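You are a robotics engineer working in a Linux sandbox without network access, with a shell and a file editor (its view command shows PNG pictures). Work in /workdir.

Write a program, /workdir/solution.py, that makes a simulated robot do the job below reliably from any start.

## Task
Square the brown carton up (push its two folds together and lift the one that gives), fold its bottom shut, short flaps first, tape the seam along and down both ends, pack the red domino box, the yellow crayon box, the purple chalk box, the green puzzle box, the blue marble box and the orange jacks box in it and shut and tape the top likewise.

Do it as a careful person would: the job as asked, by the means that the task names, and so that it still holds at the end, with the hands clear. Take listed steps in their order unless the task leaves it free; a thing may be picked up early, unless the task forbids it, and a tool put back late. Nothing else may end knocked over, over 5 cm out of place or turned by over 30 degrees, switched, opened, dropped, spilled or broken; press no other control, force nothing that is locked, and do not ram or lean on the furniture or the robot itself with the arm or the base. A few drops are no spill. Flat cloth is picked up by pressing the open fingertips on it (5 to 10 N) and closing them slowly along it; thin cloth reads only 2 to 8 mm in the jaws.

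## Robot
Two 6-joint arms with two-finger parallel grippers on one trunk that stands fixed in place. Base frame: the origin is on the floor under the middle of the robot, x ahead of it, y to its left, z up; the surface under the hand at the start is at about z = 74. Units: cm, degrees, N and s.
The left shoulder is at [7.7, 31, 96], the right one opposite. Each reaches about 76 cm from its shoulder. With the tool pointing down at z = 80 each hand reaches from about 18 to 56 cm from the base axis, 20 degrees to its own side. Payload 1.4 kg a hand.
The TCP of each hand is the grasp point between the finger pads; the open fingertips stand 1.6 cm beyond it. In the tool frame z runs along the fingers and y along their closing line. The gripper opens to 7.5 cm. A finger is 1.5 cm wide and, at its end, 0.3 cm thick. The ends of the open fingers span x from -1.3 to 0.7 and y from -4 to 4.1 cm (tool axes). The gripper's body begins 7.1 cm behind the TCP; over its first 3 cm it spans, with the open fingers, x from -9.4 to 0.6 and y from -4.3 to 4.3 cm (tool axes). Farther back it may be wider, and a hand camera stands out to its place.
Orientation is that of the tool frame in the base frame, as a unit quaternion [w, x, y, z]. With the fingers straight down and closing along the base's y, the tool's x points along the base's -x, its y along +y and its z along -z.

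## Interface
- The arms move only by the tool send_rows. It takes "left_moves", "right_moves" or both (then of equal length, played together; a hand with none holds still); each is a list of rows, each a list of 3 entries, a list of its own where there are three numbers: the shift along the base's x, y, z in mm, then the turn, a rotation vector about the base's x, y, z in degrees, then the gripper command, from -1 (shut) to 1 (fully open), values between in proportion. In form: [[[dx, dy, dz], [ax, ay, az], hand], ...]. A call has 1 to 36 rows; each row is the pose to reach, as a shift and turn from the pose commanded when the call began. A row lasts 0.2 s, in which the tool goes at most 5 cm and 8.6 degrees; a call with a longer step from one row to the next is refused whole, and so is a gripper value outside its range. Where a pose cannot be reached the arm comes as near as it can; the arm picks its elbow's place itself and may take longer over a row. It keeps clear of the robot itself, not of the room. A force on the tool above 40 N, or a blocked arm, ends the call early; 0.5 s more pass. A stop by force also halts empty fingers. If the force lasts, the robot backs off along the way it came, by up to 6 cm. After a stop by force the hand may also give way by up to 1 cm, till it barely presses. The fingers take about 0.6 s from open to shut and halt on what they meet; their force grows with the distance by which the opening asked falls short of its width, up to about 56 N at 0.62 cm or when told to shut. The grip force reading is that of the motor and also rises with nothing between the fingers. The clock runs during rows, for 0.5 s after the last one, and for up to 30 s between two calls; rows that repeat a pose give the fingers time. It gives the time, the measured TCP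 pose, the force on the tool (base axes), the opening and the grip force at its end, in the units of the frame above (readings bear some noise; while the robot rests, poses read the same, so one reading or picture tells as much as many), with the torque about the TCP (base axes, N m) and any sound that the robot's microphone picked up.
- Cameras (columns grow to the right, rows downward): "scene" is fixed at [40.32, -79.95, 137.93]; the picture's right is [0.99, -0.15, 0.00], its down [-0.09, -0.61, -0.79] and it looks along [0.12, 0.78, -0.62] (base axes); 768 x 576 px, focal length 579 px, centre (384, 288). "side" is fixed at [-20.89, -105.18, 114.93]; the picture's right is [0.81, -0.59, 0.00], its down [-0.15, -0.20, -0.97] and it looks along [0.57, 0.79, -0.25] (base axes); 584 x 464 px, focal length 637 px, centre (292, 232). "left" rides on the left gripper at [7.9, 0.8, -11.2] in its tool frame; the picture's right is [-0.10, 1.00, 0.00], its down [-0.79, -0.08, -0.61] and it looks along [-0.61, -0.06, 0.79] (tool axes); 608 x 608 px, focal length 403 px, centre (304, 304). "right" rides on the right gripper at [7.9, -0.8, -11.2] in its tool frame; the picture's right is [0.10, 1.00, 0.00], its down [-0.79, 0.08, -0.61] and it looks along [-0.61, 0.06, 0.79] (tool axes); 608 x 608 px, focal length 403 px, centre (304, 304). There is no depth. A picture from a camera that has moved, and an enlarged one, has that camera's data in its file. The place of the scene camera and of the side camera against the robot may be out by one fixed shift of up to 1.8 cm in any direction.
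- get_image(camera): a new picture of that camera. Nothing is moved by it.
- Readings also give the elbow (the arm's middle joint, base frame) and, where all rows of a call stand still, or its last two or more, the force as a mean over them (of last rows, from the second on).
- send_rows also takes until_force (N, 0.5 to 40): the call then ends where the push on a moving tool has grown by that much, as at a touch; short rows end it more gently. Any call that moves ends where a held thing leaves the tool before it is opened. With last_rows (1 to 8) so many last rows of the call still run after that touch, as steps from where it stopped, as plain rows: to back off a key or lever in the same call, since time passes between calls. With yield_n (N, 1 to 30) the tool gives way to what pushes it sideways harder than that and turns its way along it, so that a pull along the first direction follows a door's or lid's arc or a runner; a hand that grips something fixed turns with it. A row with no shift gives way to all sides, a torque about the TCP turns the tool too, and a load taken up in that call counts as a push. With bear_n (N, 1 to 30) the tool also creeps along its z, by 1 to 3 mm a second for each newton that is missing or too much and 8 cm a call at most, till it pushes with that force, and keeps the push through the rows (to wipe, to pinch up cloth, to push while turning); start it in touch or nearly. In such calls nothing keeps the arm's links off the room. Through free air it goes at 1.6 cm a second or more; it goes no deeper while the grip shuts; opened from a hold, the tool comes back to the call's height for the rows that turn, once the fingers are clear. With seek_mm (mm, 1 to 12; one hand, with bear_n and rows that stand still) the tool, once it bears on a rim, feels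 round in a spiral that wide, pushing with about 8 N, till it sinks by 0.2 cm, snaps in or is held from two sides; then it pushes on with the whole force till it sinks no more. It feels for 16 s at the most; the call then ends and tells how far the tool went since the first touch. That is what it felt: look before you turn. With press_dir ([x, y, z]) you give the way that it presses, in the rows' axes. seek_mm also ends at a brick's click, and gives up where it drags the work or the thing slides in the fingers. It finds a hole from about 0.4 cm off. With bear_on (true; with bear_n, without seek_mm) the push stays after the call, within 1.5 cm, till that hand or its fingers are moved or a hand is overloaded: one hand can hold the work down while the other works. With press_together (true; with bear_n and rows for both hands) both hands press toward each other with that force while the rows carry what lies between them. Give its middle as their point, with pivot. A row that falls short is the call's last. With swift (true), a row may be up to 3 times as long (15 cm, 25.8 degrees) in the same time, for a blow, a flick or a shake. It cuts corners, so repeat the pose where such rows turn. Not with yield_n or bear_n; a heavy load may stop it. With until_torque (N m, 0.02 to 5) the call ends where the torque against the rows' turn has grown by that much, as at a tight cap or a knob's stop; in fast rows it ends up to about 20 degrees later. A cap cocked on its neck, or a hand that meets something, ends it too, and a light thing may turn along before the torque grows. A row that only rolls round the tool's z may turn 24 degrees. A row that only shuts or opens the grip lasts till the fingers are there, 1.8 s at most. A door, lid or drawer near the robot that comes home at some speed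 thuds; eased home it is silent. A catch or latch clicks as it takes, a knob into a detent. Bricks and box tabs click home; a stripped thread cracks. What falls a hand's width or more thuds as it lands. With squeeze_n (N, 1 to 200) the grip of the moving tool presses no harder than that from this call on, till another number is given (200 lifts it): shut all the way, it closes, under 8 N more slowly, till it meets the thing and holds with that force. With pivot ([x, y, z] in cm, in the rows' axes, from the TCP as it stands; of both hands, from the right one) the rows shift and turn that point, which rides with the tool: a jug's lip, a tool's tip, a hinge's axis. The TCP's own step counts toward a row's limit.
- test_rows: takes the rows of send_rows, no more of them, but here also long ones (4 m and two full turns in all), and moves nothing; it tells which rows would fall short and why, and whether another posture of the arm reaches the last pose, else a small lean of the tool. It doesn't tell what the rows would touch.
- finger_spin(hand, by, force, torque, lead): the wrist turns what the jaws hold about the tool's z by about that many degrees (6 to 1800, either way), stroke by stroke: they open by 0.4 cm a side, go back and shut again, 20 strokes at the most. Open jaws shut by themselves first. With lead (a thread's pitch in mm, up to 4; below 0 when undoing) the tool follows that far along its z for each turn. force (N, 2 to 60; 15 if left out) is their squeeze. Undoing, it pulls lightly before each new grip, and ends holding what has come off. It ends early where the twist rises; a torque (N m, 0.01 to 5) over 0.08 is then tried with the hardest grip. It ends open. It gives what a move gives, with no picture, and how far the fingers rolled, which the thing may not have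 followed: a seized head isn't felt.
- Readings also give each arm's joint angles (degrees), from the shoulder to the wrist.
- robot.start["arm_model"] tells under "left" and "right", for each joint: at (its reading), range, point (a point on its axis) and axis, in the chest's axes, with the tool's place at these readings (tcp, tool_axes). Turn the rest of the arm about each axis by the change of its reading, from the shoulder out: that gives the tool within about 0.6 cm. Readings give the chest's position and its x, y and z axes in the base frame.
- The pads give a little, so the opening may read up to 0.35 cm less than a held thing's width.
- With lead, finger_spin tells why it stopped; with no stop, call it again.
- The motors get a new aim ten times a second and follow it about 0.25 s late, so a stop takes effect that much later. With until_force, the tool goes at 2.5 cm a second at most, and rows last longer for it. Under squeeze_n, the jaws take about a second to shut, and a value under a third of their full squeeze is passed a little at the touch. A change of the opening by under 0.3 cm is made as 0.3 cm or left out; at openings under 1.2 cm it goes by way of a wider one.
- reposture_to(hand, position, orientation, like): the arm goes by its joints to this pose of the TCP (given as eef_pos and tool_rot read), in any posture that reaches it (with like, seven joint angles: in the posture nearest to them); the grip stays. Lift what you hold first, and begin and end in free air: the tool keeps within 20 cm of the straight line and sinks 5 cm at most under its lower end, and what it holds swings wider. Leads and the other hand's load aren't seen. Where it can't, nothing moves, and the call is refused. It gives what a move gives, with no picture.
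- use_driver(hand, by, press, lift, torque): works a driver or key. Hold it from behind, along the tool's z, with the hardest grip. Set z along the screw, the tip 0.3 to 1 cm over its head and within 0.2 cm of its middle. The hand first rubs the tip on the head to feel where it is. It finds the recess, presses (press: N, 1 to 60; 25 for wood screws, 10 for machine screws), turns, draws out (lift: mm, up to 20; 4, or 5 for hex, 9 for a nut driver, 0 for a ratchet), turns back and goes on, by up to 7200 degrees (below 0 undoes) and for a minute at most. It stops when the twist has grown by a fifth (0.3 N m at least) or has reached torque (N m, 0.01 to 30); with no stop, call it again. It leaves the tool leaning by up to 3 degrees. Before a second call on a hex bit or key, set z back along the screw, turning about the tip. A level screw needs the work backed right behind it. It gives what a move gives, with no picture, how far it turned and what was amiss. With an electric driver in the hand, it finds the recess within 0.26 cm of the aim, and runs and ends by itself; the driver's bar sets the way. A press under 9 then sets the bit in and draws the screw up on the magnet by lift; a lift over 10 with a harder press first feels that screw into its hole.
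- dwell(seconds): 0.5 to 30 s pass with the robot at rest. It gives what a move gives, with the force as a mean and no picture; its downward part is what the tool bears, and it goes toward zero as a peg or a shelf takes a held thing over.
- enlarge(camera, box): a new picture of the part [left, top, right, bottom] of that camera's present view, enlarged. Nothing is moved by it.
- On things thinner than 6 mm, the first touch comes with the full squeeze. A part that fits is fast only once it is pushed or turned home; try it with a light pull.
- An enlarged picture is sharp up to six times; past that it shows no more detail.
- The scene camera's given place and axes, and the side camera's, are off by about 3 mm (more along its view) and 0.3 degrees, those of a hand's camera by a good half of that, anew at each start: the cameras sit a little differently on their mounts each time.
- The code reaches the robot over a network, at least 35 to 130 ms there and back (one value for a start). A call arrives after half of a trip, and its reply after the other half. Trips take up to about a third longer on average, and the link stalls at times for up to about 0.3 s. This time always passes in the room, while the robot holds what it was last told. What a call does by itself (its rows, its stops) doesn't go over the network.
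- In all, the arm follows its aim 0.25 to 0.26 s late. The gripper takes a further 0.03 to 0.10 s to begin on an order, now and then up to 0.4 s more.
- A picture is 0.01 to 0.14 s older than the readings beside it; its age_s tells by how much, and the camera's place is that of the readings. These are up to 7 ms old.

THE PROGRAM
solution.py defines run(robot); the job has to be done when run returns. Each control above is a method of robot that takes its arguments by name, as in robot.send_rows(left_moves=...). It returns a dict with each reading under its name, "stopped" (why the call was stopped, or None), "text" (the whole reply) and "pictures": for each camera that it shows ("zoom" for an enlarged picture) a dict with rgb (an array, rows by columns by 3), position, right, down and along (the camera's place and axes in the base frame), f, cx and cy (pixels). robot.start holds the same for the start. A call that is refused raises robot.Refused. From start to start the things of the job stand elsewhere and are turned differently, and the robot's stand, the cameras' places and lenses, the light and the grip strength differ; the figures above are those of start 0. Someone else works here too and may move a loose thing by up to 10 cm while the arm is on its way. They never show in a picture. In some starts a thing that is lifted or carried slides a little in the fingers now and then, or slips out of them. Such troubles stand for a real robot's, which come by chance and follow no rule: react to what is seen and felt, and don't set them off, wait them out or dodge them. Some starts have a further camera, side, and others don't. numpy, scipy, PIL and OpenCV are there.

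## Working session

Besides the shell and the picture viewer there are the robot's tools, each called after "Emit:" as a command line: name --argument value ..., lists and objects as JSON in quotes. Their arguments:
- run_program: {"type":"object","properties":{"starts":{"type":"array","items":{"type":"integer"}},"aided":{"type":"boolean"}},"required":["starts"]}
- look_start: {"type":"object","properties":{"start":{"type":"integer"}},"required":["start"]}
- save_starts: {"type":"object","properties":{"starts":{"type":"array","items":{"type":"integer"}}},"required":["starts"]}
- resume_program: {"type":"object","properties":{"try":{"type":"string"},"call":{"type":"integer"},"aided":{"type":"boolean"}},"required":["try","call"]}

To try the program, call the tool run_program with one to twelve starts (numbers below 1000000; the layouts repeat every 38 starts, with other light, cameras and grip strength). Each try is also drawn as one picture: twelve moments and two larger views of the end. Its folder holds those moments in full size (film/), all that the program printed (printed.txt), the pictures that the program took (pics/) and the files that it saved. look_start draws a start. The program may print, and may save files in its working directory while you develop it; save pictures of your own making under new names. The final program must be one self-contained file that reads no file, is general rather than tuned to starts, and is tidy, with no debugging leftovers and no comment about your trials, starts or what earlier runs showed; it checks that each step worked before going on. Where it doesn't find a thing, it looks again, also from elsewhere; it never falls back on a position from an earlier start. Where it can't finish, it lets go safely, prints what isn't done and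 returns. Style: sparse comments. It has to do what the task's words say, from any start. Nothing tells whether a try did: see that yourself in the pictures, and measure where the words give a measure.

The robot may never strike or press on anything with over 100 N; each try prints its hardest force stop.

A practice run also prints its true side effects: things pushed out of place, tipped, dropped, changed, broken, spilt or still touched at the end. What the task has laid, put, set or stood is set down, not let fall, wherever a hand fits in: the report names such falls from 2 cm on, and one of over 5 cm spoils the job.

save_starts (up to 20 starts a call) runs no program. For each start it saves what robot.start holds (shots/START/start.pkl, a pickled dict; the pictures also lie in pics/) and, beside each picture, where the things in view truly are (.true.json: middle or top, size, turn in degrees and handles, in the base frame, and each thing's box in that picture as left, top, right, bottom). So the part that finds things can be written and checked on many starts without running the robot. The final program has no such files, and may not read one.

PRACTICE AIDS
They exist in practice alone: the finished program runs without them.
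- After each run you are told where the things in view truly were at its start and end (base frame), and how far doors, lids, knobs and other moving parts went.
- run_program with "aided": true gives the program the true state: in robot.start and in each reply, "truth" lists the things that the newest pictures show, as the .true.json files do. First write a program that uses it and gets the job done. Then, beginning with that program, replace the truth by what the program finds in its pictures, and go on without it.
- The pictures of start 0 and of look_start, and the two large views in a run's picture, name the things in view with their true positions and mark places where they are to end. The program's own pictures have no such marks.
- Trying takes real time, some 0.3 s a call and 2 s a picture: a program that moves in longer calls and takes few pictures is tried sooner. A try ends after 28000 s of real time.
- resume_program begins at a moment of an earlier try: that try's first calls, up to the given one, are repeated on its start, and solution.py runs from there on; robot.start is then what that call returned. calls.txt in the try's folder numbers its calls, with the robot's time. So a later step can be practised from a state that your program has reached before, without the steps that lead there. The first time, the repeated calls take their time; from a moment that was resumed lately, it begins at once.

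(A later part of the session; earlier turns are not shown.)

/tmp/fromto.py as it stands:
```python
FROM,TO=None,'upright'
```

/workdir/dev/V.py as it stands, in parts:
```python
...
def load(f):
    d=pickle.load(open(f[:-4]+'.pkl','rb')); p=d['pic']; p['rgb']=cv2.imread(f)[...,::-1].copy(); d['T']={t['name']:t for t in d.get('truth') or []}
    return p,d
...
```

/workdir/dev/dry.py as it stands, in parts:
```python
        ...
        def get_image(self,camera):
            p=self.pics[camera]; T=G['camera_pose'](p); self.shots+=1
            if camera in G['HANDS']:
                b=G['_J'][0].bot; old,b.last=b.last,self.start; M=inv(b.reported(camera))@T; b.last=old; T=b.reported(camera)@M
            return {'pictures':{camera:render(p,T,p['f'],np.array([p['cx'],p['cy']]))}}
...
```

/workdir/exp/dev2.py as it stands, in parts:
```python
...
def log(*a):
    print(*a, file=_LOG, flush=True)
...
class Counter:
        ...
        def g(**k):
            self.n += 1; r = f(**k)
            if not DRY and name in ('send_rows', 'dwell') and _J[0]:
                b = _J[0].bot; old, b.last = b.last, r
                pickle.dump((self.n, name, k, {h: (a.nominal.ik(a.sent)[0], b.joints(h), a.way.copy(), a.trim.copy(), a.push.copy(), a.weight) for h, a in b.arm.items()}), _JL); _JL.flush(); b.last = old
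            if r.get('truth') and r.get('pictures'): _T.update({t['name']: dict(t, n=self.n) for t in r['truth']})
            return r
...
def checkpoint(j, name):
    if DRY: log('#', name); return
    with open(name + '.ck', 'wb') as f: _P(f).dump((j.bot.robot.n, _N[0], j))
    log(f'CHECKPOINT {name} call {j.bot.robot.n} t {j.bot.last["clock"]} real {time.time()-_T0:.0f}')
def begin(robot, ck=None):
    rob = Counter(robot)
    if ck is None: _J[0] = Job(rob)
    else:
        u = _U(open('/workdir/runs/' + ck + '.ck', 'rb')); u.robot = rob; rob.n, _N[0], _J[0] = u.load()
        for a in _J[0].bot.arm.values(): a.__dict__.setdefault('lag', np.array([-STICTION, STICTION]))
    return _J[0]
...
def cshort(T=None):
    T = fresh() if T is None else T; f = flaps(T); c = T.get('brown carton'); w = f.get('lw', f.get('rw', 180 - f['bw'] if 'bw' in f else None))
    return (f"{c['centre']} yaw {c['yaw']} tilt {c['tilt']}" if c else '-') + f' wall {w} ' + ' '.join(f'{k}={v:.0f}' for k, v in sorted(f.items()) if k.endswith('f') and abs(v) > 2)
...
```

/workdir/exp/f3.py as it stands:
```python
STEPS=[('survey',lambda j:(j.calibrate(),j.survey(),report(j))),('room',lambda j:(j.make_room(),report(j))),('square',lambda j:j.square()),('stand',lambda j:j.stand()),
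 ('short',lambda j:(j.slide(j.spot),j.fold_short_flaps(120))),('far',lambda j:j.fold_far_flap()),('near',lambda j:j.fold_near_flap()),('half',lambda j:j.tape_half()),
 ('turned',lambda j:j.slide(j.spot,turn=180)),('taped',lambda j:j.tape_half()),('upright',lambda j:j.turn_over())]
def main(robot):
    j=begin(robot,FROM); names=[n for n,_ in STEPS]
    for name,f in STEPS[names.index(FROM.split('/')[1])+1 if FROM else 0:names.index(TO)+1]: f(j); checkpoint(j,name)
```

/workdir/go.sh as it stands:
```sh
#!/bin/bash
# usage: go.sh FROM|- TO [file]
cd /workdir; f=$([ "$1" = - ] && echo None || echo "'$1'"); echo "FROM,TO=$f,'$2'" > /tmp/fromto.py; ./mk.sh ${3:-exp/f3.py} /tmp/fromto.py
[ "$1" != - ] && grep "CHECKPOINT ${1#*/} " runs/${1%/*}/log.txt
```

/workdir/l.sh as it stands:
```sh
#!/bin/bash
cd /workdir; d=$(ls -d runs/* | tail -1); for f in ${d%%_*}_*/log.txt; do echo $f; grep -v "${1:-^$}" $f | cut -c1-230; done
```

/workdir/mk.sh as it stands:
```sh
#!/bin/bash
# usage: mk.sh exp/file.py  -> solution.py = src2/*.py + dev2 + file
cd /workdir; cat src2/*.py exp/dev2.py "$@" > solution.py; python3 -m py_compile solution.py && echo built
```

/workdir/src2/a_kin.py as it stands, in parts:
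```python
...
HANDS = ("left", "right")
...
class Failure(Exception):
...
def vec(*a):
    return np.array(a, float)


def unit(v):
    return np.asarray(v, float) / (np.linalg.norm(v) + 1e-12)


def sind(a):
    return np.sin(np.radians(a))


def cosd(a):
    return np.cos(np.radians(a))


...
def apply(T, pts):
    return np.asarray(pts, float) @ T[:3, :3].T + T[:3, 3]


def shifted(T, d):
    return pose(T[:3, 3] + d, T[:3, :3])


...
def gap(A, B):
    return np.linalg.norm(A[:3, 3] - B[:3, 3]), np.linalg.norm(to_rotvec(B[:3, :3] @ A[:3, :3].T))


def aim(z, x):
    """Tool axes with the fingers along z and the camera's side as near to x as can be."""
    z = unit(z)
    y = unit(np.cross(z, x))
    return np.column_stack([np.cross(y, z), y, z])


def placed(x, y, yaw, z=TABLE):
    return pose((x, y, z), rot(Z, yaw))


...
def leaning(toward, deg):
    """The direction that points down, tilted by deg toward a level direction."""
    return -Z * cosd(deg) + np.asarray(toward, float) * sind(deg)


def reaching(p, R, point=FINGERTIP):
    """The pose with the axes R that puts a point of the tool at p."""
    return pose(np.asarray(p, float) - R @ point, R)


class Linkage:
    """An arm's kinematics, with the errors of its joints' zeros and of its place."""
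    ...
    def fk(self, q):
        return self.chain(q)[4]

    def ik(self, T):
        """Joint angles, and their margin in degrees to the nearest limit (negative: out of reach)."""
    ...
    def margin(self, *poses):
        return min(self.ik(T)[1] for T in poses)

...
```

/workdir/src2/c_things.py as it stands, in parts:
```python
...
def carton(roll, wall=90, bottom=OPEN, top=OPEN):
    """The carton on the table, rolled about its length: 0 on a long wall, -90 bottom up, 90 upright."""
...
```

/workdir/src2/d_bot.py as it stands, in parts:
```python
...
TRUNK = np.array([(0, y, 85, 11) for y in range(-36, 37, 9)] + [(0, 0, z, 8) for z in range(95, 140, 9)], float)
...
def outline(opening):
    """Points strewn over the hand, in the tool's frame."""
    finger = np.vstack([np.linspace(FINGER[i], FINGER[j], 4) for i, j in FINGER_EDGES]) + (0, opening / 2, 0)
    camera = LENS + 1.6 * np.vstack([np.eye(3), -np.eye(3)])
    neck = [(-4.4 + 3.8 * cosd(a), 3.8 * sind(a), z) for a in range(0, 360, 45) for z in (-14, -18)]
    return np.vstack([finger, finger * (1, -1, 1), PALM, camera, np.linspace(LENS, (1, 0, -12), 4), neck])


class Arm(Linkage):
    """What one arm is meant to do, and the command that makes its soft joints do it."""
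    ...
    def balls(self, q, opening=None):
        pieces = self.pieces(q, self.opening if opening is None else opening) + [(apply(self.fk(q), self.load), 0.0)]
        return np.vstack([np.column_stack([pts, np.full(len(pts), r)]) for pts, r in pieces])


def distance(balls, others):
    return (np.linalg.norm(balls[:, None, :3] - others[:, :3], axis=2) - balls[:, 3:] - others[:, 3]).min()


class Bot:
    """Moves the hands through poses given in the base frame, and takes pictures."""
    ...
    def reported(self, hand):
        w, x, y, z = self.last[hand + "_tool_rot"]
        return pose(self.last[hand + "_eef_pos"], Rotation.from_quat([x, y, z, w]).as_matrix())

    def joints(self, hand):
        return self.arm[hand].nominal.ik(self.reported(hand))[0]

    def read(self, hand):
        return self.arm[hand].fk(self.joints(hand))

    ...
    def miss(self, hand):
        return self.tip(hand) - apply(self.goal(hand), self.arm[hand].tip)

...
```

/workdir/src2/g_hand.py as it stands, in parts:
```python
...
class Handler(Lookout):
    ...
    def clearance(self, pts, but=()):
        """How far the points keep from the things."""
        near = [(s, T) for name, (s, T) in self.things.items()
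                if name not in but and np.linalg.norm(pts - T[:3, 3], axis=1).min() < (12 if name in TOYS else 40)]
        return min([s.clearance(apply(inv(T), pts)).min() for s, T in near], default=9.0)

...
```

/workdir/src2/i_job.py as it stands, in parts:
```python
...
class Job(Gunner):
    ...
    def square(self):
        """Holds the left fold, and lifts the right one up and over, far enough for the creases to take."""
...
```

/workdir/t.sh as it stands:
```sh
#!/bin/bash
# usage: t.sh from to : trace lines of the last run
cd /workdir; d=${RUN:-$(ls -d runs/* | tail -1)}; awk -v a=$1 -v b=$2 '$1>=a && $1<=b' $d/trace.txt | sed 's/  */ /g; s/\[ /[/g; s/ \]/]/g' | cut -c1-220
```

Emit:
run_program --starts '[4,0]' --aided true

```text
start 4: the program ran to its end; ended at 312 s after 183 calls; force stops 0; side effects: post carton is still touched; post carton back is still touched; picture: runs/059_start4/film.png
truly, at the start (base frame, cm): brown carton middle [45.7, -23.6, 74.2], turned -68.0 degrees; red domino box middle [50.9, -1.4, 75.7], turned 10.0 degrees; brown carton inside top [42.0, -25.0, 81.8], turned -68.0 degrees; yellow crayon box middle [57.6, 18.8, 75.1], turned -171.0 degrees; purple chalk box middle [33.6, -0.4, 75.3], turned 127.0 degrees; green puzzle box middle [45.2, 10.8, 75.8], turned 75.0 degrees; blue marble box middle [34.8, 20.5, 75.8], turned 56.0 degrees; orange jacks box middle [66.2, 1.5, 75.5], turned 79.0 degrees; brown carton left bottom flap middle [37.0, -23.3, 74.8], turned to 0.0 degrees (shut 90.0, open 0.0); brown carton front bottom flap middle [37.9, -26.7, 74.2], turned to 0.0 degrees (shut 90.0, open 0.0); brown carton left wall middle [44.4, -20.3, 74.8], turned to 2.0 degrees (shut 90.0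, open 0.0); pink gift tray middle [45.0, 57.8, 76.5], turned -90.0 degrees; brown carton back bottom flap middle [43.5, -40.6, 75.1], turned to 0.0 degrees (shut 90.0, open 0.0); brown carton back wall middle [51.3, -37.5, 75.1], turned to 178.0 degrees (shut 90.0, open 0.0); brown carton left top flap middle [51.8, -17.3, 74.8], turned to 0.0 degrees (shut 90.0, open 0.0); brown carton front top flap middle [53.5, -20.5, 74.2], turned to 0.0 degrees (shut 90.0, open 0.0)
truly, at the end (base frame, cm): red domino box middle [60.6, 10.2, 75.7], turned 20.0 degrees; brown carton inside top [40.1, -17.6, 82.4], turned -86.0 degrees; yellow crayon box middle [57.6, 18.8, 75.1], turned -171.0 degrees; purple chalk box middle [31.3, 7.7, 75.3], turned 160.0 degrees; green puzzle box middle [45.2, 10.8, 75.8], turned 75.0 degrees; blue marble box middle [34.8, 20.5, 75.8], turned 56.0 degrees; orange jacks box middle [66.2, 1.5, 75.5], turned 79.0 degrees; brown carton right wall middle [45.3, -36.1, 76.9], turned to 8.5 degrees (shut 90.0, open 0.0); brown carton left wall middle [43.8, -14.1, 76.1], turned to 8.5 degrees (shut 90.0, open 0.0); brown carton left top flap middle [51.7, -13.5, 76.1], turned to 0.0 degrees (shut 90.0, open 0.0); brown carton right top flap middle [53.3, -35.5, 76.9], turned to -0.0 degrees (shut 90.0, open 0.0); brown carton right bottom flap middle [37.4, -36.6, 76.9], turned to -0.0 degrees (shut 90.0, open 0.0); brown carton back wall middle [45.1, -32.4, 78.2], turned to 171.5 degrees (shut 90.0, open 0.0); brown carton left bottom flap middle [35.8, -14.6, 76.0], turned to 0.4 degrees (shut 90.0, open 0.0); brown carton back top flap middle [53.4, -31.8, 78.2], turned to 0.0 degrees (shut 90.0, open 0.0); brown carton back bottom flap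 middle [36.7, -33.0, 78.2], turned to 0.0 degrees (shut 90.0, open 0.0)
truly, parts that move: brown carton left bottom flap turns from 90 (shut) to 0 (open) degrees: 0 at the start, 0 to 0.4 on the way, 0.4 at the end; brown carton front bottom flap turns from 90 (shut) to 0 (open) degrees: 0 at the start, 0 to 0 on the way, 0 at the end; brown carton left wall turns from 90 (shut) to 0 (open) degrees: 2 at the start, 2 to 9.5 on the way, 8.5 at the end; brown carton back bottom flap turns from 90 (shut) to 0 (open) degrees: 0 at the start, 0 to 0 on the way, 0 at the end; brown carton back wall turns from 90 (shut) to 0 (open) degrees: 178 at the start, 170.5 to 178 on the way, 171.5 at the end; brown carton left top flap turns from 90 (shut) to 0 (open) degrees: 0 at the start, 0 to 0 on the way, 0 at the end; brown carton front top flap turns from 90 (shut) to 0 (open) degrees: 0 at the start, 0 to 0 on the way, 0 at the end; brown carton right bottom flap turns from 90 (shut) to 0 (open) degrees: -0 at the start, -0 to -0 on the way, -0 at the end

start 0: the program ran to its end; ended at 345 s after 218 calls; force stops 0; side effects: none; picture: runs/059_start0/film.png
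truly, at the start (base frame, cm): brown carton middle [49.4, -17.4, 74.2], turned -98.0 degrees; red domino box middle [37.5, 9.6, 75.7], turned -49.0 degrees; brown carton inside top [45.4, -16.8, 81.8], turned -98.0 degrees; yellow crayon box middle [51.6, 4.5, 75.1], turned -126.0 degrees; purple chalk box middle [56.7, 30.0, 75.3], turned 27.0 degrees; green puzzle box middle [37.5, 21.0, 75.8], turned -34.0 degrees; blue marble box middle [53.7, 18.2, 75.8], turned -5.0 degrees; orange jacks box middle [64.0, 5.9, 75.5], turned -16.0 degrees; brown carton left bottom flap middle [41.9, -12.7, 74.8], turned to 0.0 degrees (shut 90.0, open 0.0); brown carton front bottom flap middle [41.1, -16.2, 74.2], turned to 0.0 degrees (shut 90.0, open 0.0); brown carton left wall middle [49.9, -13.9, 74.8], turned to 2.0 degrees (shut 90.0, open 0.0); brown carton back bottom flap middle [38.9, -31.0, 75.1], turned to 0.0 degrees (shut 90.0, open 0.0); brown carton right bottom flap middle [38.8, -34.5, 74.4], turned to -0.0 degrees (shut 90.0, open 0.0); brown carton back wall middle [47.2, -32.2, 75.1], turned to 178.0 degrees (shut 90.0, open 0.0); brown carton left top flap middle [57.8, -15.0, 74.8], turned to 0.0 degrees (shut 90.0, open 0.0); pink gift tray middle [50.0, 62.8, 76.5], turned -90.0 degrees
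truly, at the end (base frame, cm): brown carton middle [44.2, -1.9, 74.2], turned -64.0 degrees; red domino box middle [36.4, 12.7, 75.7], turned -57.0 degrees; brown carton inside top [40.6, -3.6, 81.8], turned -64.0 degrees; yellow crayon box middle [42.1, 32.0, 75.1], turned 162.0 degrees; purple chalk box middle [56.7, 30.0, 75.3], turned 27.0 degrees; green puzzle box middle [37.5, 21.0, 75.8], turned -34.0 degrees; blue marble box middle [53.7, 18.1, 75.8], turned -5.0 degrees; orange jacks box middle [64.0, 5.9, 75.5], turned -16.0 degrees; brown carton back bottom flap middle [40.2, -12.8, 87.2], turned to 0.1 degrees (shut 90.0, open 0.0); brown carton left bottom flap middle [33.9, 1.0, 80.8], turned to 0.4 degrees (shut 90.0, open 0.0); brown carton back wall middle [47.7, -9.1, 87.2], turned to 122.7 degrees (shut 90.0, open 0.0); brown carton left wall middle [41.1, 4.5, 80.8], turned to 57.3 degrees (shut 90.0, open 0.0); brown carton right bottom flap middle [43.7, -19.0, 80.6], turned to -0.0 degrees (shut 90.0, open 0.0); brown carton back top flap middle [55.3, -5.4, 87.1], turned to 0.5 degrees (shut 90.0, open 0.0); brown carton left top flap middle [48.3, 8.0, 80.8], turned to 0.0 degrees (shut 90.0, open 0.0); brown carton front bottom flap middle [36.7, -5.5, 74.2], turned to 0.3 degrees (shut 90.0, open 0.0)
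truly, parts that move: brown carton left bottom flap turns from 90 (shut) to 0 (open) degrees: 0 at the start, 0 to 0.4 on the way, 0.4 at the end; brown carton front bottom flap turns from 90 (shut) to 0 (open) degrees: 0 at the start, 0 to 0.3 on the way, 0.3 at the end; brown carton left wall turns from 90 (shut) to 0 (open) degrees: 2 at the start, 2 to 135 on the way, 57.3 at the end; brown carton back bottom flap turns from 90 (shut) to 0 (open) degrees: 0 at the start, 0 to 0.1 on the way, 0.1 at the end; brown carton right bottom flap turns from 90 (shut) to 0 (open) degrees: -0 at the start, -0 to -0 on the way, -0 at the end; brown carton back wall turns from 90 (shut) to 0 (open) degrees: 178 at the start, 45 to 178 on the way, 122.7 at the end; brown carton left top flap turns from 90 (shut) to 0 (open) degrees: 0 at the start, 0 to 0 on the way, 0 at the end; brown carton right wall turns from 90 (shut) to 0 (open) degrees: 2 at the start, 2 to 135 on the way, 57.3 at the end
```

```bash
cd /workdir; ./l.sh
```

```text
runs/059_start0/log.txt
  cal sllllllllrrrrrrrs [0 2 2 1 1 2 1 2 1 2 1 1 1 1 3 1 0] (48.2,-24.4,-98) [-0.5  0.2  0.5  1.7 -0.1 -4.9] [ 0.2 -0.2 -0.  -2.9  0.  -3.9]
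   carton(48.2,-24.4,-98) sign(75.9,-20.2,1) gun(63.1,-54.7,-3)e[-0.2  0.4]-1 red(37.5,10.1,-50)e[-0.   0.5]-1 yellow(51.6,4.9,55)e[-0.   0.4]1 purple(56.7,30.4,27)e[-0.   0.4]-0 green(37.4,21.5,-34)e[-0.1  0.5]0 blue(53.6,18.6,-5
CHECKPOINT survey call 64 t 99.0 real 69
  !! STOP move_toy:1318>put:1197 stopped in row 9 (left hand): the held thing left the tool; the commanded pose is now the measured one
  !! FAIL put:1197>travel:789 stopped in row 9 (left hand): the held thing left the tool; the commanded pose is now the measured o
  !! FAIL take:1147>plan:1313 the yellow box has moved
  !! FAIL take:1147>plan:1313 the yellow box has moved
   carton(48.2,-24.4,-98) sign(75.9,-20.2,1) red(37.5,10.1,-50)e[-0.   0.5]-1 purple(56.7,30.4,27)e[-0.   0.4]-0 green(37.4,21.5,-34)e[-0.1  0.5]0 blue(53.6,18.6,-5)e[-0.1  0.4]-0 orange(64.0,6.3,-16)e[-0.   0.4]-0 gun(47.0,-58.3,
CHECKPOINT room call 140 t 208.5 real 144
  see lay_out:1352>approach:1331 (48.2,-24.4,-98)->(48.2,-24.4,-98) r0 w2 n120 sh0.87 sc1.11 v1 | - wall 2.0 
  see square:1633>lay_out:1355 (43.0,-24.0,-90)->(43.6,-24.4,-92) r0 w2 n219 sh0.94 sc0.91 v1 | - wall 2.0 
  see raise_fold:1655>approach:1331 (43.6,-24.4,-92)->(43.6,-24.4,-92) r0 w2 n84 sh0.89 sc1.10 v1 | - wall 2.0 
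CHECKPOINT square call 189 t 294.4 real 214
  see tumble:1719>approach:1331 (44.3,-13.4,-91)->(44.3,-13.4,-91) r0 w91 n229 sh0.62 sc0.55 v3 | [44.3, -13.9, 74.2] yaw -91.0 tilt 0 wall 90.8 
  !! FAIL tumble:1730>see_carton:1042 the carton is not to be seen as it should be
ABORT Failure('the carton is not to be seen as it should be') [('main', 2019), ('<lambda>', 2014), ('stand', 1734), ('tumble', 1730), ('_seen', 1971), ('see_carton', 1042), ('expect', 40)]
  TRUE abort [44.2, -1.9, 74.2] yaw -64.0 tilt 0 wall 57.3 
runs/059_start4/log.txt
  cal sllllllrrrrrrrrs [0 1 2 1 3 2 6 2 3 3 3 3 1 2 5 0] (48.1,-30.0,-68) [-0.6  0.8 -0.1  6.1  0.2 -3.2] [-0.6 -0.4  0.5  1.1 -2.2  2.2]
   carton(48.1,-30.0,-68) sign(70.6,-28.0,2) gun(54.5,-62.0,1)e[-0.6  0.4]1 red(50.4,-0.8,10)e[-0.5  0.6]0 yellow(57.0,19.5,9)e[-0.6  0.7]0 purple(33.1,0.1,-53)e[-0.5  0.5]0 green(44.6,11.4,75)e[-0.6  0.6]-0 blue(33.5,21.2,56)e[-1
CHECKPOINT survey call 73 t 123.5 real 83
  !! FAIL take:1147>plan:1313 the red box has moved
   carton(48.1,-30.0,-68) sign(70.6,-28.0,2) yellow(57.0,19.5,9)e[-0.6  0.7]0 green(44.6,11.4,75)e[-0.6  0.6]-0 blue(33.5,21.2,56)e[-1.3  0.7]-0 orange(65.7,2.2,-102)e[-0.5  0.7]-1 gun(46.9,-63.7,22)e[-0.9  0.2]-0 purple(30.0,8.0,
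CHECKPOINT room call 153 t 249.9 real 171
  see lay_out:1352>approach:1331 (48.0,-29.8,-68)->(48.1,-30.0,-68) r0 w2 n106 sh0.97 sc0.99 v1 | [45.7, -23.6, 74.2] yaw -68.0 tilt 0 wall 2.0 
  see square:1633>lay_out:1355 (43.0,-24.0,-90)->(44.0,-25.5,-85) r0 w2 n281 sh0.99 sc0.94 v1 | [43.9, -18.6, 74.2] yaw -86.0 tilt 0 wall 2.0 
  see raise_fold:1655>approach:1331 (44.0,-25.5,-85)->(44.0,-25.5,-85) r0 w2 n182 sh0.96 sc0.86 v1 | [43.9, -18.6, 74.2] yaw -86.0 tilt 0 wall 2.0 
  !! STOP square:1636>raise_fold:1669 stopped in row 10 (left hand): the arm was blocked (hand on something outside); the commanded pose is now the measured one
  !! FAIL square:1636>raise_fold:1669 stopped in row 10 (left hand): the arm was blocked (hand on something outside); the commanded pose i
ABORT Failure('stopped in row 10 (left hand): the arm was blocked (hand on something outside); the commanded pose is now the measured one') [('main', 2019), ('<lambda>', 2014), ('square', 1636), ('raise_fold', 1669), ('press', 713
  TRUE abort [44.0, -17.7, 74.8] yaw -86.0 tilt 3 wall 8.5 
```

View /workdir/runs/059_start0/film.png

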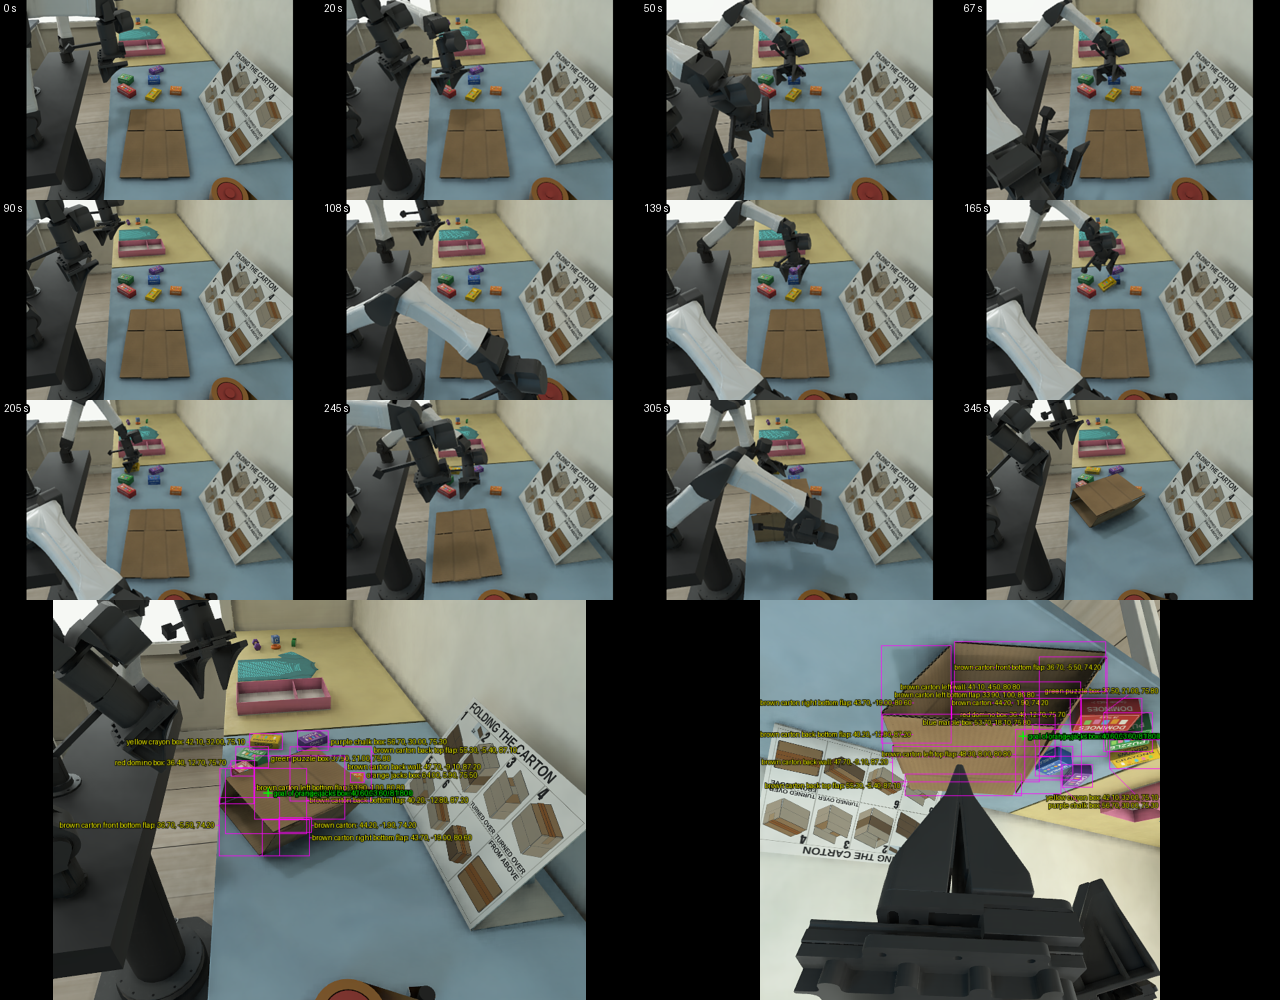

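```bash
cd /workdir; RUN=runs/059_start0 ./t.sh 195 218; RUN=runs/059_start4 ./t.sh 170 190; ls runs/059_start0/film
```

```text
198 stand:1734>tumble:1720 l [45.8 -0.3 83.6] e[0.2 0.1 -0.] r0 w5.61 r [44.7 -25.8 83.3] e[0. 0.2 -1.] r1 w0.0
199 tumble:1721>settle:728 l [45.7 -0.4 83.7] e[0.1 0. 0.1] r0 w5.61 r [44.6 -25.9 83.2] e[-0. 0.2 -1.] r0 w0.0
200 tumble:1721>settle:728 r [44.6 -26.1 84.] e[-0.1 -0. -0.2] r0 w0.0
201 tumble:1721>settle:728 r [44.5 -26.1 84.1] e[-0.1 -0.1 -0.1] r0 w0.0
202 stand:1734>tumble:1722 l [45.3 -1.9 84.2] e[-0.3 -0.3 0.6] r2 w5.61 p[-0. -5. 0.] r [44.5 -24.5 84.7] e[-0.2 0.3 0.5] r1 w0.0 p[0. 5. -0.]
203 stand:1734>tumble:1725 l [45.4 -1.8 90.7] e[-0.1 0.1 -0.4] r0 w5.61 p[-0. -5. 0.] r [44.6 -24.5 91.5] e[-0.1 0.1 -0.1] r1 w0.0 p[0. 5. -0.]
204 stand:1734>tumble:1726 l [44.4 -3. 91.5] e[-0.4 -1.5 0.8] r4 w5.61 p[0. -6. 0.] r [45.9 -22. 93.7] e[-0.3 2.1 2.1] r4 w0.0 p[-0. 6. -0.]
205 stand:1734>tumble:1727 l [44.5 -4. 90.2] e[-0.3 -2.5 5.3] r12 w5.59 p[0. -6. 0.] r [46. -21.8 89.3] e[-0.1 2.3 3.6] r5 w0.0 p[-0. 6. -0.]
206 stand:1734>tumble:1728 l [45.4 -0.7 87.5] e[0.6 -1. 2.6] r6 w5.61 r [45.9 -25.6 87.2] e[-0.3 0.3 1.4] r1 w0.0
207 stand:1734>tumble:1729 l [44.6 3.2 87.4] e[-0.2 -0.1 0.2] r2 w5.61 r [46.1 -28.9 88.8] e[-0.1 0. 0.8] r1 w0.0
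208 stand_back:816>travel:789 l [31. 16. 100.7] e[0.2 0.2 0.3] r1 w5.61
209 stand_back:816>travel:789 r [24.4 -29.6 100.2] e[0.3 -0. -0.4] r1 w0.0
211 glance:986>travel:789 l [32.4 -0.7 105.5] e[-0.1 -0.1 0.] r0 w5.61
214 glance:986>travel:789 r [24.5 -21.1 101.3] e[-0.2 -0.2 -0.3] r1 w0.0
170 raise_fold:1654>jaws:735 l [34.3 37.4 100.] e[-0. 0.1 -0.] r0 w0.0 r [34.6 -30. 100.6] e[0.2 0. 0.2] r1 w0.0
171 approach:1329>travel:789 l [42.4 -5.5 79.7] e[-0. 0.1 -0.3] r0 w0.0
172 approach:1329>travel:789 r [45.7 -46.4 79.8] e[-0.1 0.1 -0.2] r0 w0.0
174 square:1636>raise_fold:1656 l [42.2 -5.5 75.] e[-0.2 0. -0.2] r1 w0.0 r [45.7 -46.5 75.2] e[-0. -0. 0.] r0 w0.0
175 raise_fold:1657>settle:728 l [42.4 -5.6 75.] e[-0.1 -0. -0.2] r0 w0.0
176 square:1636>raise_fold:1659 l [41.7 -5.3 73.6] e[-0.7 0.3 -0.4] r2 w0.0 p[-0. -0. -3.] r [45.5 -46.4 74.1] e[-0.3 0. 0.1] r1 w0.0 p[-0. -0. -3.]
177 square:1636>raise_fold:1661 l [41.7 -5.3 73.5] e[-0.8 0.3 -0.5] r2 w0.0 p[-0. -0. -3.] r [45.5 -46.5 74.3] e[-0.3 -0. -0.1] r1 w0.0
178 raise_fold:1662>settle:728 l [41.7 -5.3 73.5] e[-0.8 0.3 -0.5] r2 w0.0 p[-0. -0. -3.] r [45.7 -46.5 74.3] e[-0.1 -0. -0.1] r0 w0.0
179 square:1636>raise_fold:1663 l [42.5 -6.4 73.6] e[-0.1 0.7 0.1] r2 w0.0 p[0. -4. -3.] r [45.6 -43.9 74.2] e[0. 0.1 -0.2] r1 w0.0 p[-0. 4. -0.]
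180 square:1636>raise_fold:1665 l [42.5 -6.5 73.7] e[-0.1 0.5 0.2] r2 w0.0 p[1. -9. -3.] r [45.4 -43.7 74.2] e[-0.2 0.3 -0.2] r1 w0.0 p[-1. 9. -0.]
181 square:1636>raise_fold:1668 l [42.6 -6.5 73.8] e[0.1 -0. 0.3] r1 w0.0 p[1. -9. -3.] r [45.5 -43.5 76.5] e[-0. 0.1 -0.5] r1 w0.0 p[-1. 9. -0.]
182 square:1636>raise_fold:1669 l [43. -6.7 74.] e[0. 0. 0.] r0 w0.0 r [45.6 -43.7 77.9] e[0. 0. 0.] r0 w0.0
00_0s.png
01_20s.png
02_50s.png
03_67s.png
04_90s.png
05_108s.png
06_139s.png
07_165s.png
08_205s.png
09_245s.png
10_305s.png
11_345s.png
```

```bash
cd /workdir; cat dev/V.py | head -30; cat > /tmp/r.py <<'E'
exec(open('/workdir/dev/V.py').read())
sl=carton(0)
for hand,s in (('left',-1),('right',1)):
  arm=Arm(hand)
  for xc,yc in ((43,-13),(46,-13),(49,-13),(43,-5)):
    T=placed(xc,yc,-90); res=[]
    for z in (3,5,7,9):
      for deep in (1.5,2.5):
        ok=[]
        for pitch in range(30,95,5):
            R=aim(leaning(Y,pitch),-Y*cosd(pitch)-Z*sind(pitch))
            G=reaching((s*11.17,-11.84+deep,z),R,vec(-.3,0,1.0))
            pts=apply(G,outline(3.0)); cl=sl.clearance(pts); W=T@G
            q,m=arm.ik(shifted(W,-3*W[:3,2])); m=min(m,arm.margin(W))
            tr=distance(arm.balls(q)[:62],TRUNK)
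            if m>2 and cl.min()>.4 and pts[:,2].min()>1.2 and tr>0: ok.append(pitch)
        res.append(f'z{z}d{deep}:{(ok[0],ok[-1]) if ok else None}')
    print(hand,xc,yc,*res)
for hand,s in (('left',-1),('right',1)):
  arm=Arm(hand)
  for x in (38,41,44,47):
    ok=[p for p in range(-40,90,5) if arm.margin(reaching((x,-13-s*11.17,96),aim(leaning(X,p),-X*cosd(p)-Z*sind(p))))>2]
    print(hand,x,ok[0],ok[-1])
E
python3 /tmp/r.py
```

```text
import glob, pickle, json, os, sys, time
for _f in sorted(glob.glob('/workdir/src2/*.py')): exec(open(_f).read())
np.set_printoptions(precision=2, suppress=True, linewidth=200)
def save(name,im): cv2.imwrite('/workdir/pics/'+name+'.png',np.ascontiguousarray(im[...,::-1]))
def truths(s):
    T={}
    for f in glob.glob(f'/workdir/shots/{s}/pics/*.true.json'):
        d=json.load(open(f)); d=d if isinstance(d,list) else d.get('things',d)
        for t in d: T.setdefault(t['name'],t)
    return T
def flat_true(T):
    ref={'left wall':(-3.5,0),'back wall':(15,0),'right wall':(18.5,0),'front bottom flap':(0,-8.4),'front top flap':(0,8.4),'back bottom flap':(15,-8.4),'back top flap':(15,8.4),'left bottom flap':(-3.5,-8),'left top flap':(-3.5,8),'right bottom flap':(18.5,-8),'right top flap':(18.5,8)}
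    A=np.array([v for k,v in ref.items() if 'brown carton '+k in T]); B=np.array([T['brown carton '+k]['centre'][:2] for k in ref if 'brown carton '+k in T])
    a,b=A-A.mean(0),B-B.mean(0); yaw=atand((a[:,0]*b[:,1]-a[:,1]*b[:,0]).sum(),(a*b).sum()); R=rot(Z,yaw)
    return pose((*(B.mean(0)-R[:2,:2]@A.mean(0)),74),R)@pose((7.5,0,0))
class Fake:
    def __init__(self,start): self.start=start
def startbot(s): return Bot(Fake(pickle.load(open(f'/workdir/shots/{s}/start.pkl','rb'))))
def load(f):
    d=pickle.load(open(f[:-4]+'.pkl','rb')); p=d['pic']; p['rgb']=cv2.imread(f)[...,::-1].copy(); d['T']={t['name']:t for t in d.get('truth') or []}
    return p,d
def loadview(b,f):
    p,d=load(f); b.last=d['last']; v=b.view(f[:-4].split('_')[-1],picture=p); v.truth=d['T']; return v
def draw(v,items,k=1.0,mask=True,crop=None):
    im=cv2.resize((v.rgb*255*(.55+.45*v.free[...,None] if mask else 1)).astype('u1'),None,fx=k,fy=k,interpolation=cv2.INTER_CUBIC); allp=[]
    for sh,T in items:
        p,al,ac,out,_=sh.seen_from(apply(inv(T),v.T[:3,3])); allp.append(v.project(apply(T,p))*k)
        for a,b,o in zip(v.project(apply(T,p-.15*al))*k-.5,v.project(apply(T,p+.15*al))*k-.5,out):
            if np.abs(a).max()<5000 and np.abs(b).max()<5000: cv2.line(im,tuple((a*8).round().astype(int).tolist()),tuple((b*8).round().astype(int).tolist()),(255,0,255) if o else (0,255,0),1,cv2.LINE_AA,3)
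    if crop:
left 43 -13 z3d1.5:None z3d2.5:None z5d1.5:(60, 65) z5d2.5:(60, 60) z7d1.5:(70, 70) z7d2.5:(70, 70) z9d1.5:(75, 75) z9d2.5:None
left 46 -13 z3d1.5:None z3d2.5:None z5d1.5:(60, 65) z5d2.5:(60, 60) z7d1.5:(70, 70) z7d2.5:(70, 70) z9d1.5:(75, 80) z9d2.5:(80, 80)
left 49 -13 z3d1.5:None z3d2.5:None z5d1.5:(60, 65) z5d2.5:(60, 60) z7d1.5:(70, 70) z7d2.5:(70, 70) z9d1.5:(75, 80) z9d2.5:(80, 80)
left 43 -5 z3d1.5:None z3d2.5:None z5d1.5:(60, 65) z5d2.5:(60, 60) z7d1.5:(70, 70) z7d2.5:(70, 70) z9d1.5:(75, 75) z9d2.5:None
right 43 -13 z3d1.5:None z3d2.5:None z5d1.5:None z5d2.5:None z7d1.5:None z7d2.5:None z9d1.5:None z9d2.5:None
right 46 -13 z3d1.5:None z3d2.5:None z5d1.5:None z5d2.5:None z7d1.5:None z7d2.5:None z9d1.5:None z9d2.5:None
right 49 -13 z3d1.5:None z3d2.5:None z5d1.5:(60, 60) z5d2.5:(60, 60) z7d1.5:None z7d2.5:None z9d1.5:None z9d2.5:None
right 43 -5 z3d1.5:None z3d2.5:None z5d1.5:(60, 60) z5d2.5:(60, 60) z7d1.5:None z7d2.5:None z9d1.5:None z9d2.5:None
left 38 15 85
left 41 15 85
left 44 25 85
left 47 30 85
right 38 -5 80
right 41 0 85
right 44 5 85
right 47 5 85
```

```bash
cd /workdir; cat > exp/x1.py <<'E'
def main(robot):
    j=begin(robot,FROM); old=Bot.press; b=j.bot
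    def tl(tag):
        b.robot.get_image(camera='scene')
        log(tag,b.last['clock'],cshort(),*[f"{h[0]} e{b.miss(h).round(1)} lead{gap(b.arm[h].sent,b.reported(h))[0]:.1f}/{gap(b.arm[h].sent,b.reported(h))[1]:.0f} F{np.round(b.last[h+'_contact_force'])}" for h in HANDS])
    def press(self,rows=4,**f):
        if rows==10:
            checkpoint(j,'pre'); u=unit(-f['right'])
            for F in (15,20,24,27,30,33):
                old(self,rows=2,left=F*u-3*Z,right=-F*u); tl(F)
            for r in (3,4,6,10): old(self,rows=r,left=F*u-3*Z,right=-F*u); tl(f'rows{r}')
            raise Failure('end')
        old(self,rows,**f)
    Bot.press=press; j.square()
E
./go.sh 059_start4/room x exp/x1.py
```

```text
built
CHECKPOINT room call 153 t 249.9 real 171
```

Emit:
resume_program --try "059_start4" --call 153 --aided true

```text
start 4: the program ran to its end; ended at 345 s after 52 calls; force stops 0; side effects: post carton is still touched; picture: runs/060_start4/film.png
truly, at the start (base frame, cm): brown carton middle [45.7, -23.6, 74.2], turned -68.0 degrees; red domino box middle [50.9, -1.4, 75.7], turned 10.0 degrees; brown carton inside top [42.0, -25.0, 81.8], turned -68.0 degrees; yellow crayon box middle [57.6, 18.8, 75.1], turned -171.0 degrees; purple chalk box middle [33.6, -0.4, 75.3], turned 127.0 degrees; green puzzle box middle [45.2, 10.8, 75.8], turned 75.0 degrees; blue marble box middle [34.8, 20.5, 75.8], turned 56.0 degrees; orange jacks box middle [66.2, 1.5, 75.5], turned 79.0 degrees; brown carton left bottom flap middle [37.0, -23.3, 74.8], turned to 0.0 degrees (shut 90.0, open 0.0); brown carton front bottom flap middle [37.9, -26.7, 74.2], turned to 0.0 degrees (shut 90.0, open 0.0); brown carton left wall middle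 [44.4, -20.3, 74.8], turned to 2.0 degrees (shut 90.0, open 0.0); pink gift tray middle [45.0, 57.8, 76.5], turned -90.0 degrees; brown carton back bottom flap middle [43.5, -40.6, 75.1], turned to 0.0 degrees (shut 90.0, open 0.0); brown carton back wall middle [51.3, -37.5, 75.1], turned to 178.0 degrees (shut 90.0, open 0.0); brown carton left top flap middle [51.8, -17.3, 74.8], turned to 0.0 degrees (shut 90.0, open 0.0); brown carton front top flap middle [53.5, -20.5, 74.2], turned to 0.0 degrees (shut 90.0, open 0.0)
truly, at the end (base frame, cm): red domino box middle [60.6, 10.2, 75.7], turned 20.0 degrees; brown carton inside top [40.1, -16.4, 81.8], turned -90.0 degrees; yellow crayon box middle [57.6, 18.8, 75.1], turned -171.0 degrees; purple chalk box middle [31.3, 7.7, 75.3], turned 160.0 degrees; green puzzle box middle [45.2, 10.8, 75.8], turned 75.0 degrees; blue marble box middle [34.8, 20.5, 75.8], turned 56.0 degrees; orange jacks box middle [66.2, 1.5, 75.5], turned 79.0 degrees; brown carton left wall middle [44.0, -12.9, 74.8], turned to 2.0 degrees (shut 90.0, open 0.0); brown carton back wall middle [43.9, -31.4, 75.1], turned to 178.0 degrees (shut 90.0, open 0.0); brown carton left top flap middle [52.0, -13.0, 74.8], turned to 0.0 degrees (shut 90.0, open 0.0); brown carton right bottom flap middle [35.9, -34.9, 74.4], turned to -0.1 degrees (shut 90.0, open 0.0); brown carton left bottom flap middle [36.1, -12.9, 74.8], turned to 0.4 degrees (shut 90.0, open 0.0); brown carton back top flap middle [52.3, -31.5, 75.1], turned to 0.1 degrees (shut 90.0, open 0.0); brown carton back bottom flap middle [35.5, -31.4, 75.1], turned to 0.1 degrees (shut 90.0, open 0.0); brown carton front top flap middle [52.4, -16.5, 74.2], turned to 0.0 degrees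 (shut 90.0, open 0.0); brown carton front bottom flap middle [35.6, -16.4, 74.2], turned to 0.0 degrees (shut 90.0, open 0.0)
truly, parts that move: brown carton left bottom flap turns from 90 (shut) to 0 (open) degrees: 0 at the start, 0 to 0.4 on the way, 0.4 at the end; brown carton front bottom flap turns from 90 (shut) to 0 (open) degrees: 0 at the start, 0 to 0 on the way, 0 at the end; brown carton left wall turns from 90 (shut) to 0 (open) degrees: 2 at the start, 2 to 11.3 on the way, 2 at the end; brown carton back bottom flap turns from 90 (shut) to 0 (open) degrees: 0 at the start, 0 to 0.1 on the way, 0.1 at the end; brown carton back wall turns from 90 (shut) to 0 (open) degrees: 178 at the start, 168.7 to 178 on the way, 178 at the end; brown carton left top flap turns from 90 (shut) to 0 (open) degrees: 0 at the start, 0 to 0 on the way, 0 at the end; brown carton front top flap turns from 90 (shut) to 0 (open) degrees: 0 at the start, 0 to 0.1 on the way, 0 at the end; brown carton right bottom flap turns from 90 (shut) to 0 (open) degrees: -0 at the start, -0.1 to -0 on the way, -0.1 at the end
```

```bash
cd /workdir; ./l.sh see
```

```text
runs/060_start4/log.txt
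CHECKPOINT pre call 199 t 340.7 real 206
15 341.7 [44.0, -16.3, 74.9] yaw -90.0 tilt 4 wall 2.0  l e[ 0.1 -0.2  0.4] lead6.7/14 F[ 6. 11.  3.] r e[-0.   0.4 -0.4] lead6.2/13 F[  1. -13.  -2.]
20 343.0 [44.0, -16.4, 74.2] yaw -90.0 tilt 0 wall 11.3  l e[ 0.2 -0.3  0.5] lead9.2/19 F[ 6. 14.  3.] r e[-0.   0.7 -0.4] lead8.2/17 F[  0. -18.  -0.]
  !! STOP square:1636>raise_fold:1669 stopped in row 2 (left hand): the arm was blocked (hand on something outside); the commanded pose is now the measured one
  !! FAIL square:1636>raise_fold:1669 stopped in row 2 (left hand): the arm was blocked (hand on something outside); the commanded pose is
ABORT Failure('stopped in row 2 (left hand): the arm was blocked (hand on something outside); the commanded pose is now the measured one') [('main', 2027), ('square', 1636), ('raise_fold', 1669), ('press', 2023), ('press', 713), (
  TRUE abort [44.0, -16.4, 74.2] yaw -90.0 tilt 0 wall 2.0 
```

```bash
cd /workdir; cat > /tmp/r.py <<'E'
exec(open('/workdir/dev/V.py').read())
rows=[]
for f in sorted(glob.glob('/workdir/runs/*/joints.pk')):
    fh=open(f,'rb'); prev=None
    while True:
        try: r=pickle.load(fh)
        except Exception: break
        n,name,k,d=r
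        for h,(qs,qm,way,trim,push,w) in d.items():
            L=Linkage(h); g=gap(L.fk(qs),L.fk(qm))
            if g[0]>8.5 and np.any(push): rows.append((f.split('/')[-2],n,h,round(g[0],1),round(g[1]),(qs-qm).round(0),push.round(0),len(k.get(h+'_moves') or []),qm.round(0)))
for r in rows[-22:]: print(*r)
E
python3 /tmp/r.py; grep -h "blocked" runs/*/log.txt | grep STOP | cut -c1-100 | tail -8
```

```text
054_start8 168 left 12.4 26 [  6.  -2.  -2. -17. -14.   5.] [ -0. -27.  -3.] 10 [31. 57. 80. 18. 58. 34.]
054_start8 168 right 11.0 22 [  7.  -0.   0.   2. -22.   6.] [ 0. 27. -0.] 10 [ -5.  44.  94.  40. 117.  -3.]
054_start8 169 left 9.9 20 [  5.  -1.  -2. -13. -11.   4.] [ -0. -22.  -3.] 2 [31. 57. 80. 17. 58. 34.]
054_start8 169 right 8.7 18 [  5.  -0.   1.   1. -18.   5.] [ 0. 22. -0.] 2 [ -4.  42.  93.  43. 117.  -3.]
059_start0 172 left 12.3 25 [  7.  -1.  -2. -17. -15.   4.] [ -1. -27.  -3.] 10 [31. 61. 73. 24. 58. 39.]
059_start0 172 right 10.8 21 [  7.  -1.  -1.   4. -21.   5.] [ 1. 27. -0.] 10 [ -6.  47.  88.  46. 116.  -0.]
059_start0 173 left 9.9 20 [  6.  -1.  -1. -14. -12.   3.] [ -1. -22.  -3.] 2 [31. 61. 73. 24. 58. 39.]
059_start4 182 left 14.1 28 [  6.  -2.  -4. -19. -12.   5.] [  2. -27.  -3.] 10 [33. 54. 87.  7. 62. 47.]
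059_start4 182 right 12.4 24 [  8.   1.   1.   5. -23.   6.] [-2. 27. -0.] 10 [ -6.  47.  88.  39. 120. -14.]
060_start4 202 left 9.2 19 [  5.  -1.  -2. -12. -10.   3.] [  0. -20.  -3.] 2 [32. 57. 80. 14. 59. 40.]
060_start4 204 left 11.8 23 [  6.  -1.  -2. -15. -13.   4.] [  0. -24.  -3.] 2 [32. 57. 80. 15. 59. 40.]
060_start4 204 right 10.5 21 [  7.  -1.   0.   2. -21.   5.] [-0. 24. -0.] 2 [ -5.  46.  92.  39. 120.  -8.]
  !! STOP stopped in row 6 (left hand): the arm was blocked (hand on something outside); the command
  !! STOP stopped in row 4 (left hand): the arm was blocked (hand on something outside); the command
  !! STOP stopped in row 7 (left hand): the arm was blocked (hand on something outside); the command
  !! STOP stopped in row 4 (left hand): the arm was blocked; the commanded pose is now the measured 
  !! STOP stopped in row 9 (left hand): the arm was blocked; the commanded pose is now the measured 
  !! STOP stopped in row 9 (right hand): the arm was blocked; the commanded pose is now the measured
  !! STOP square:1636>raise_fold:1669 stopped in row 10 (left hand): the arm was blocked (hand on so
  !! STOP square:1636>raise_fold:1669 stopped in row 2 (left hand): the arm was blocked (hand on som
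```

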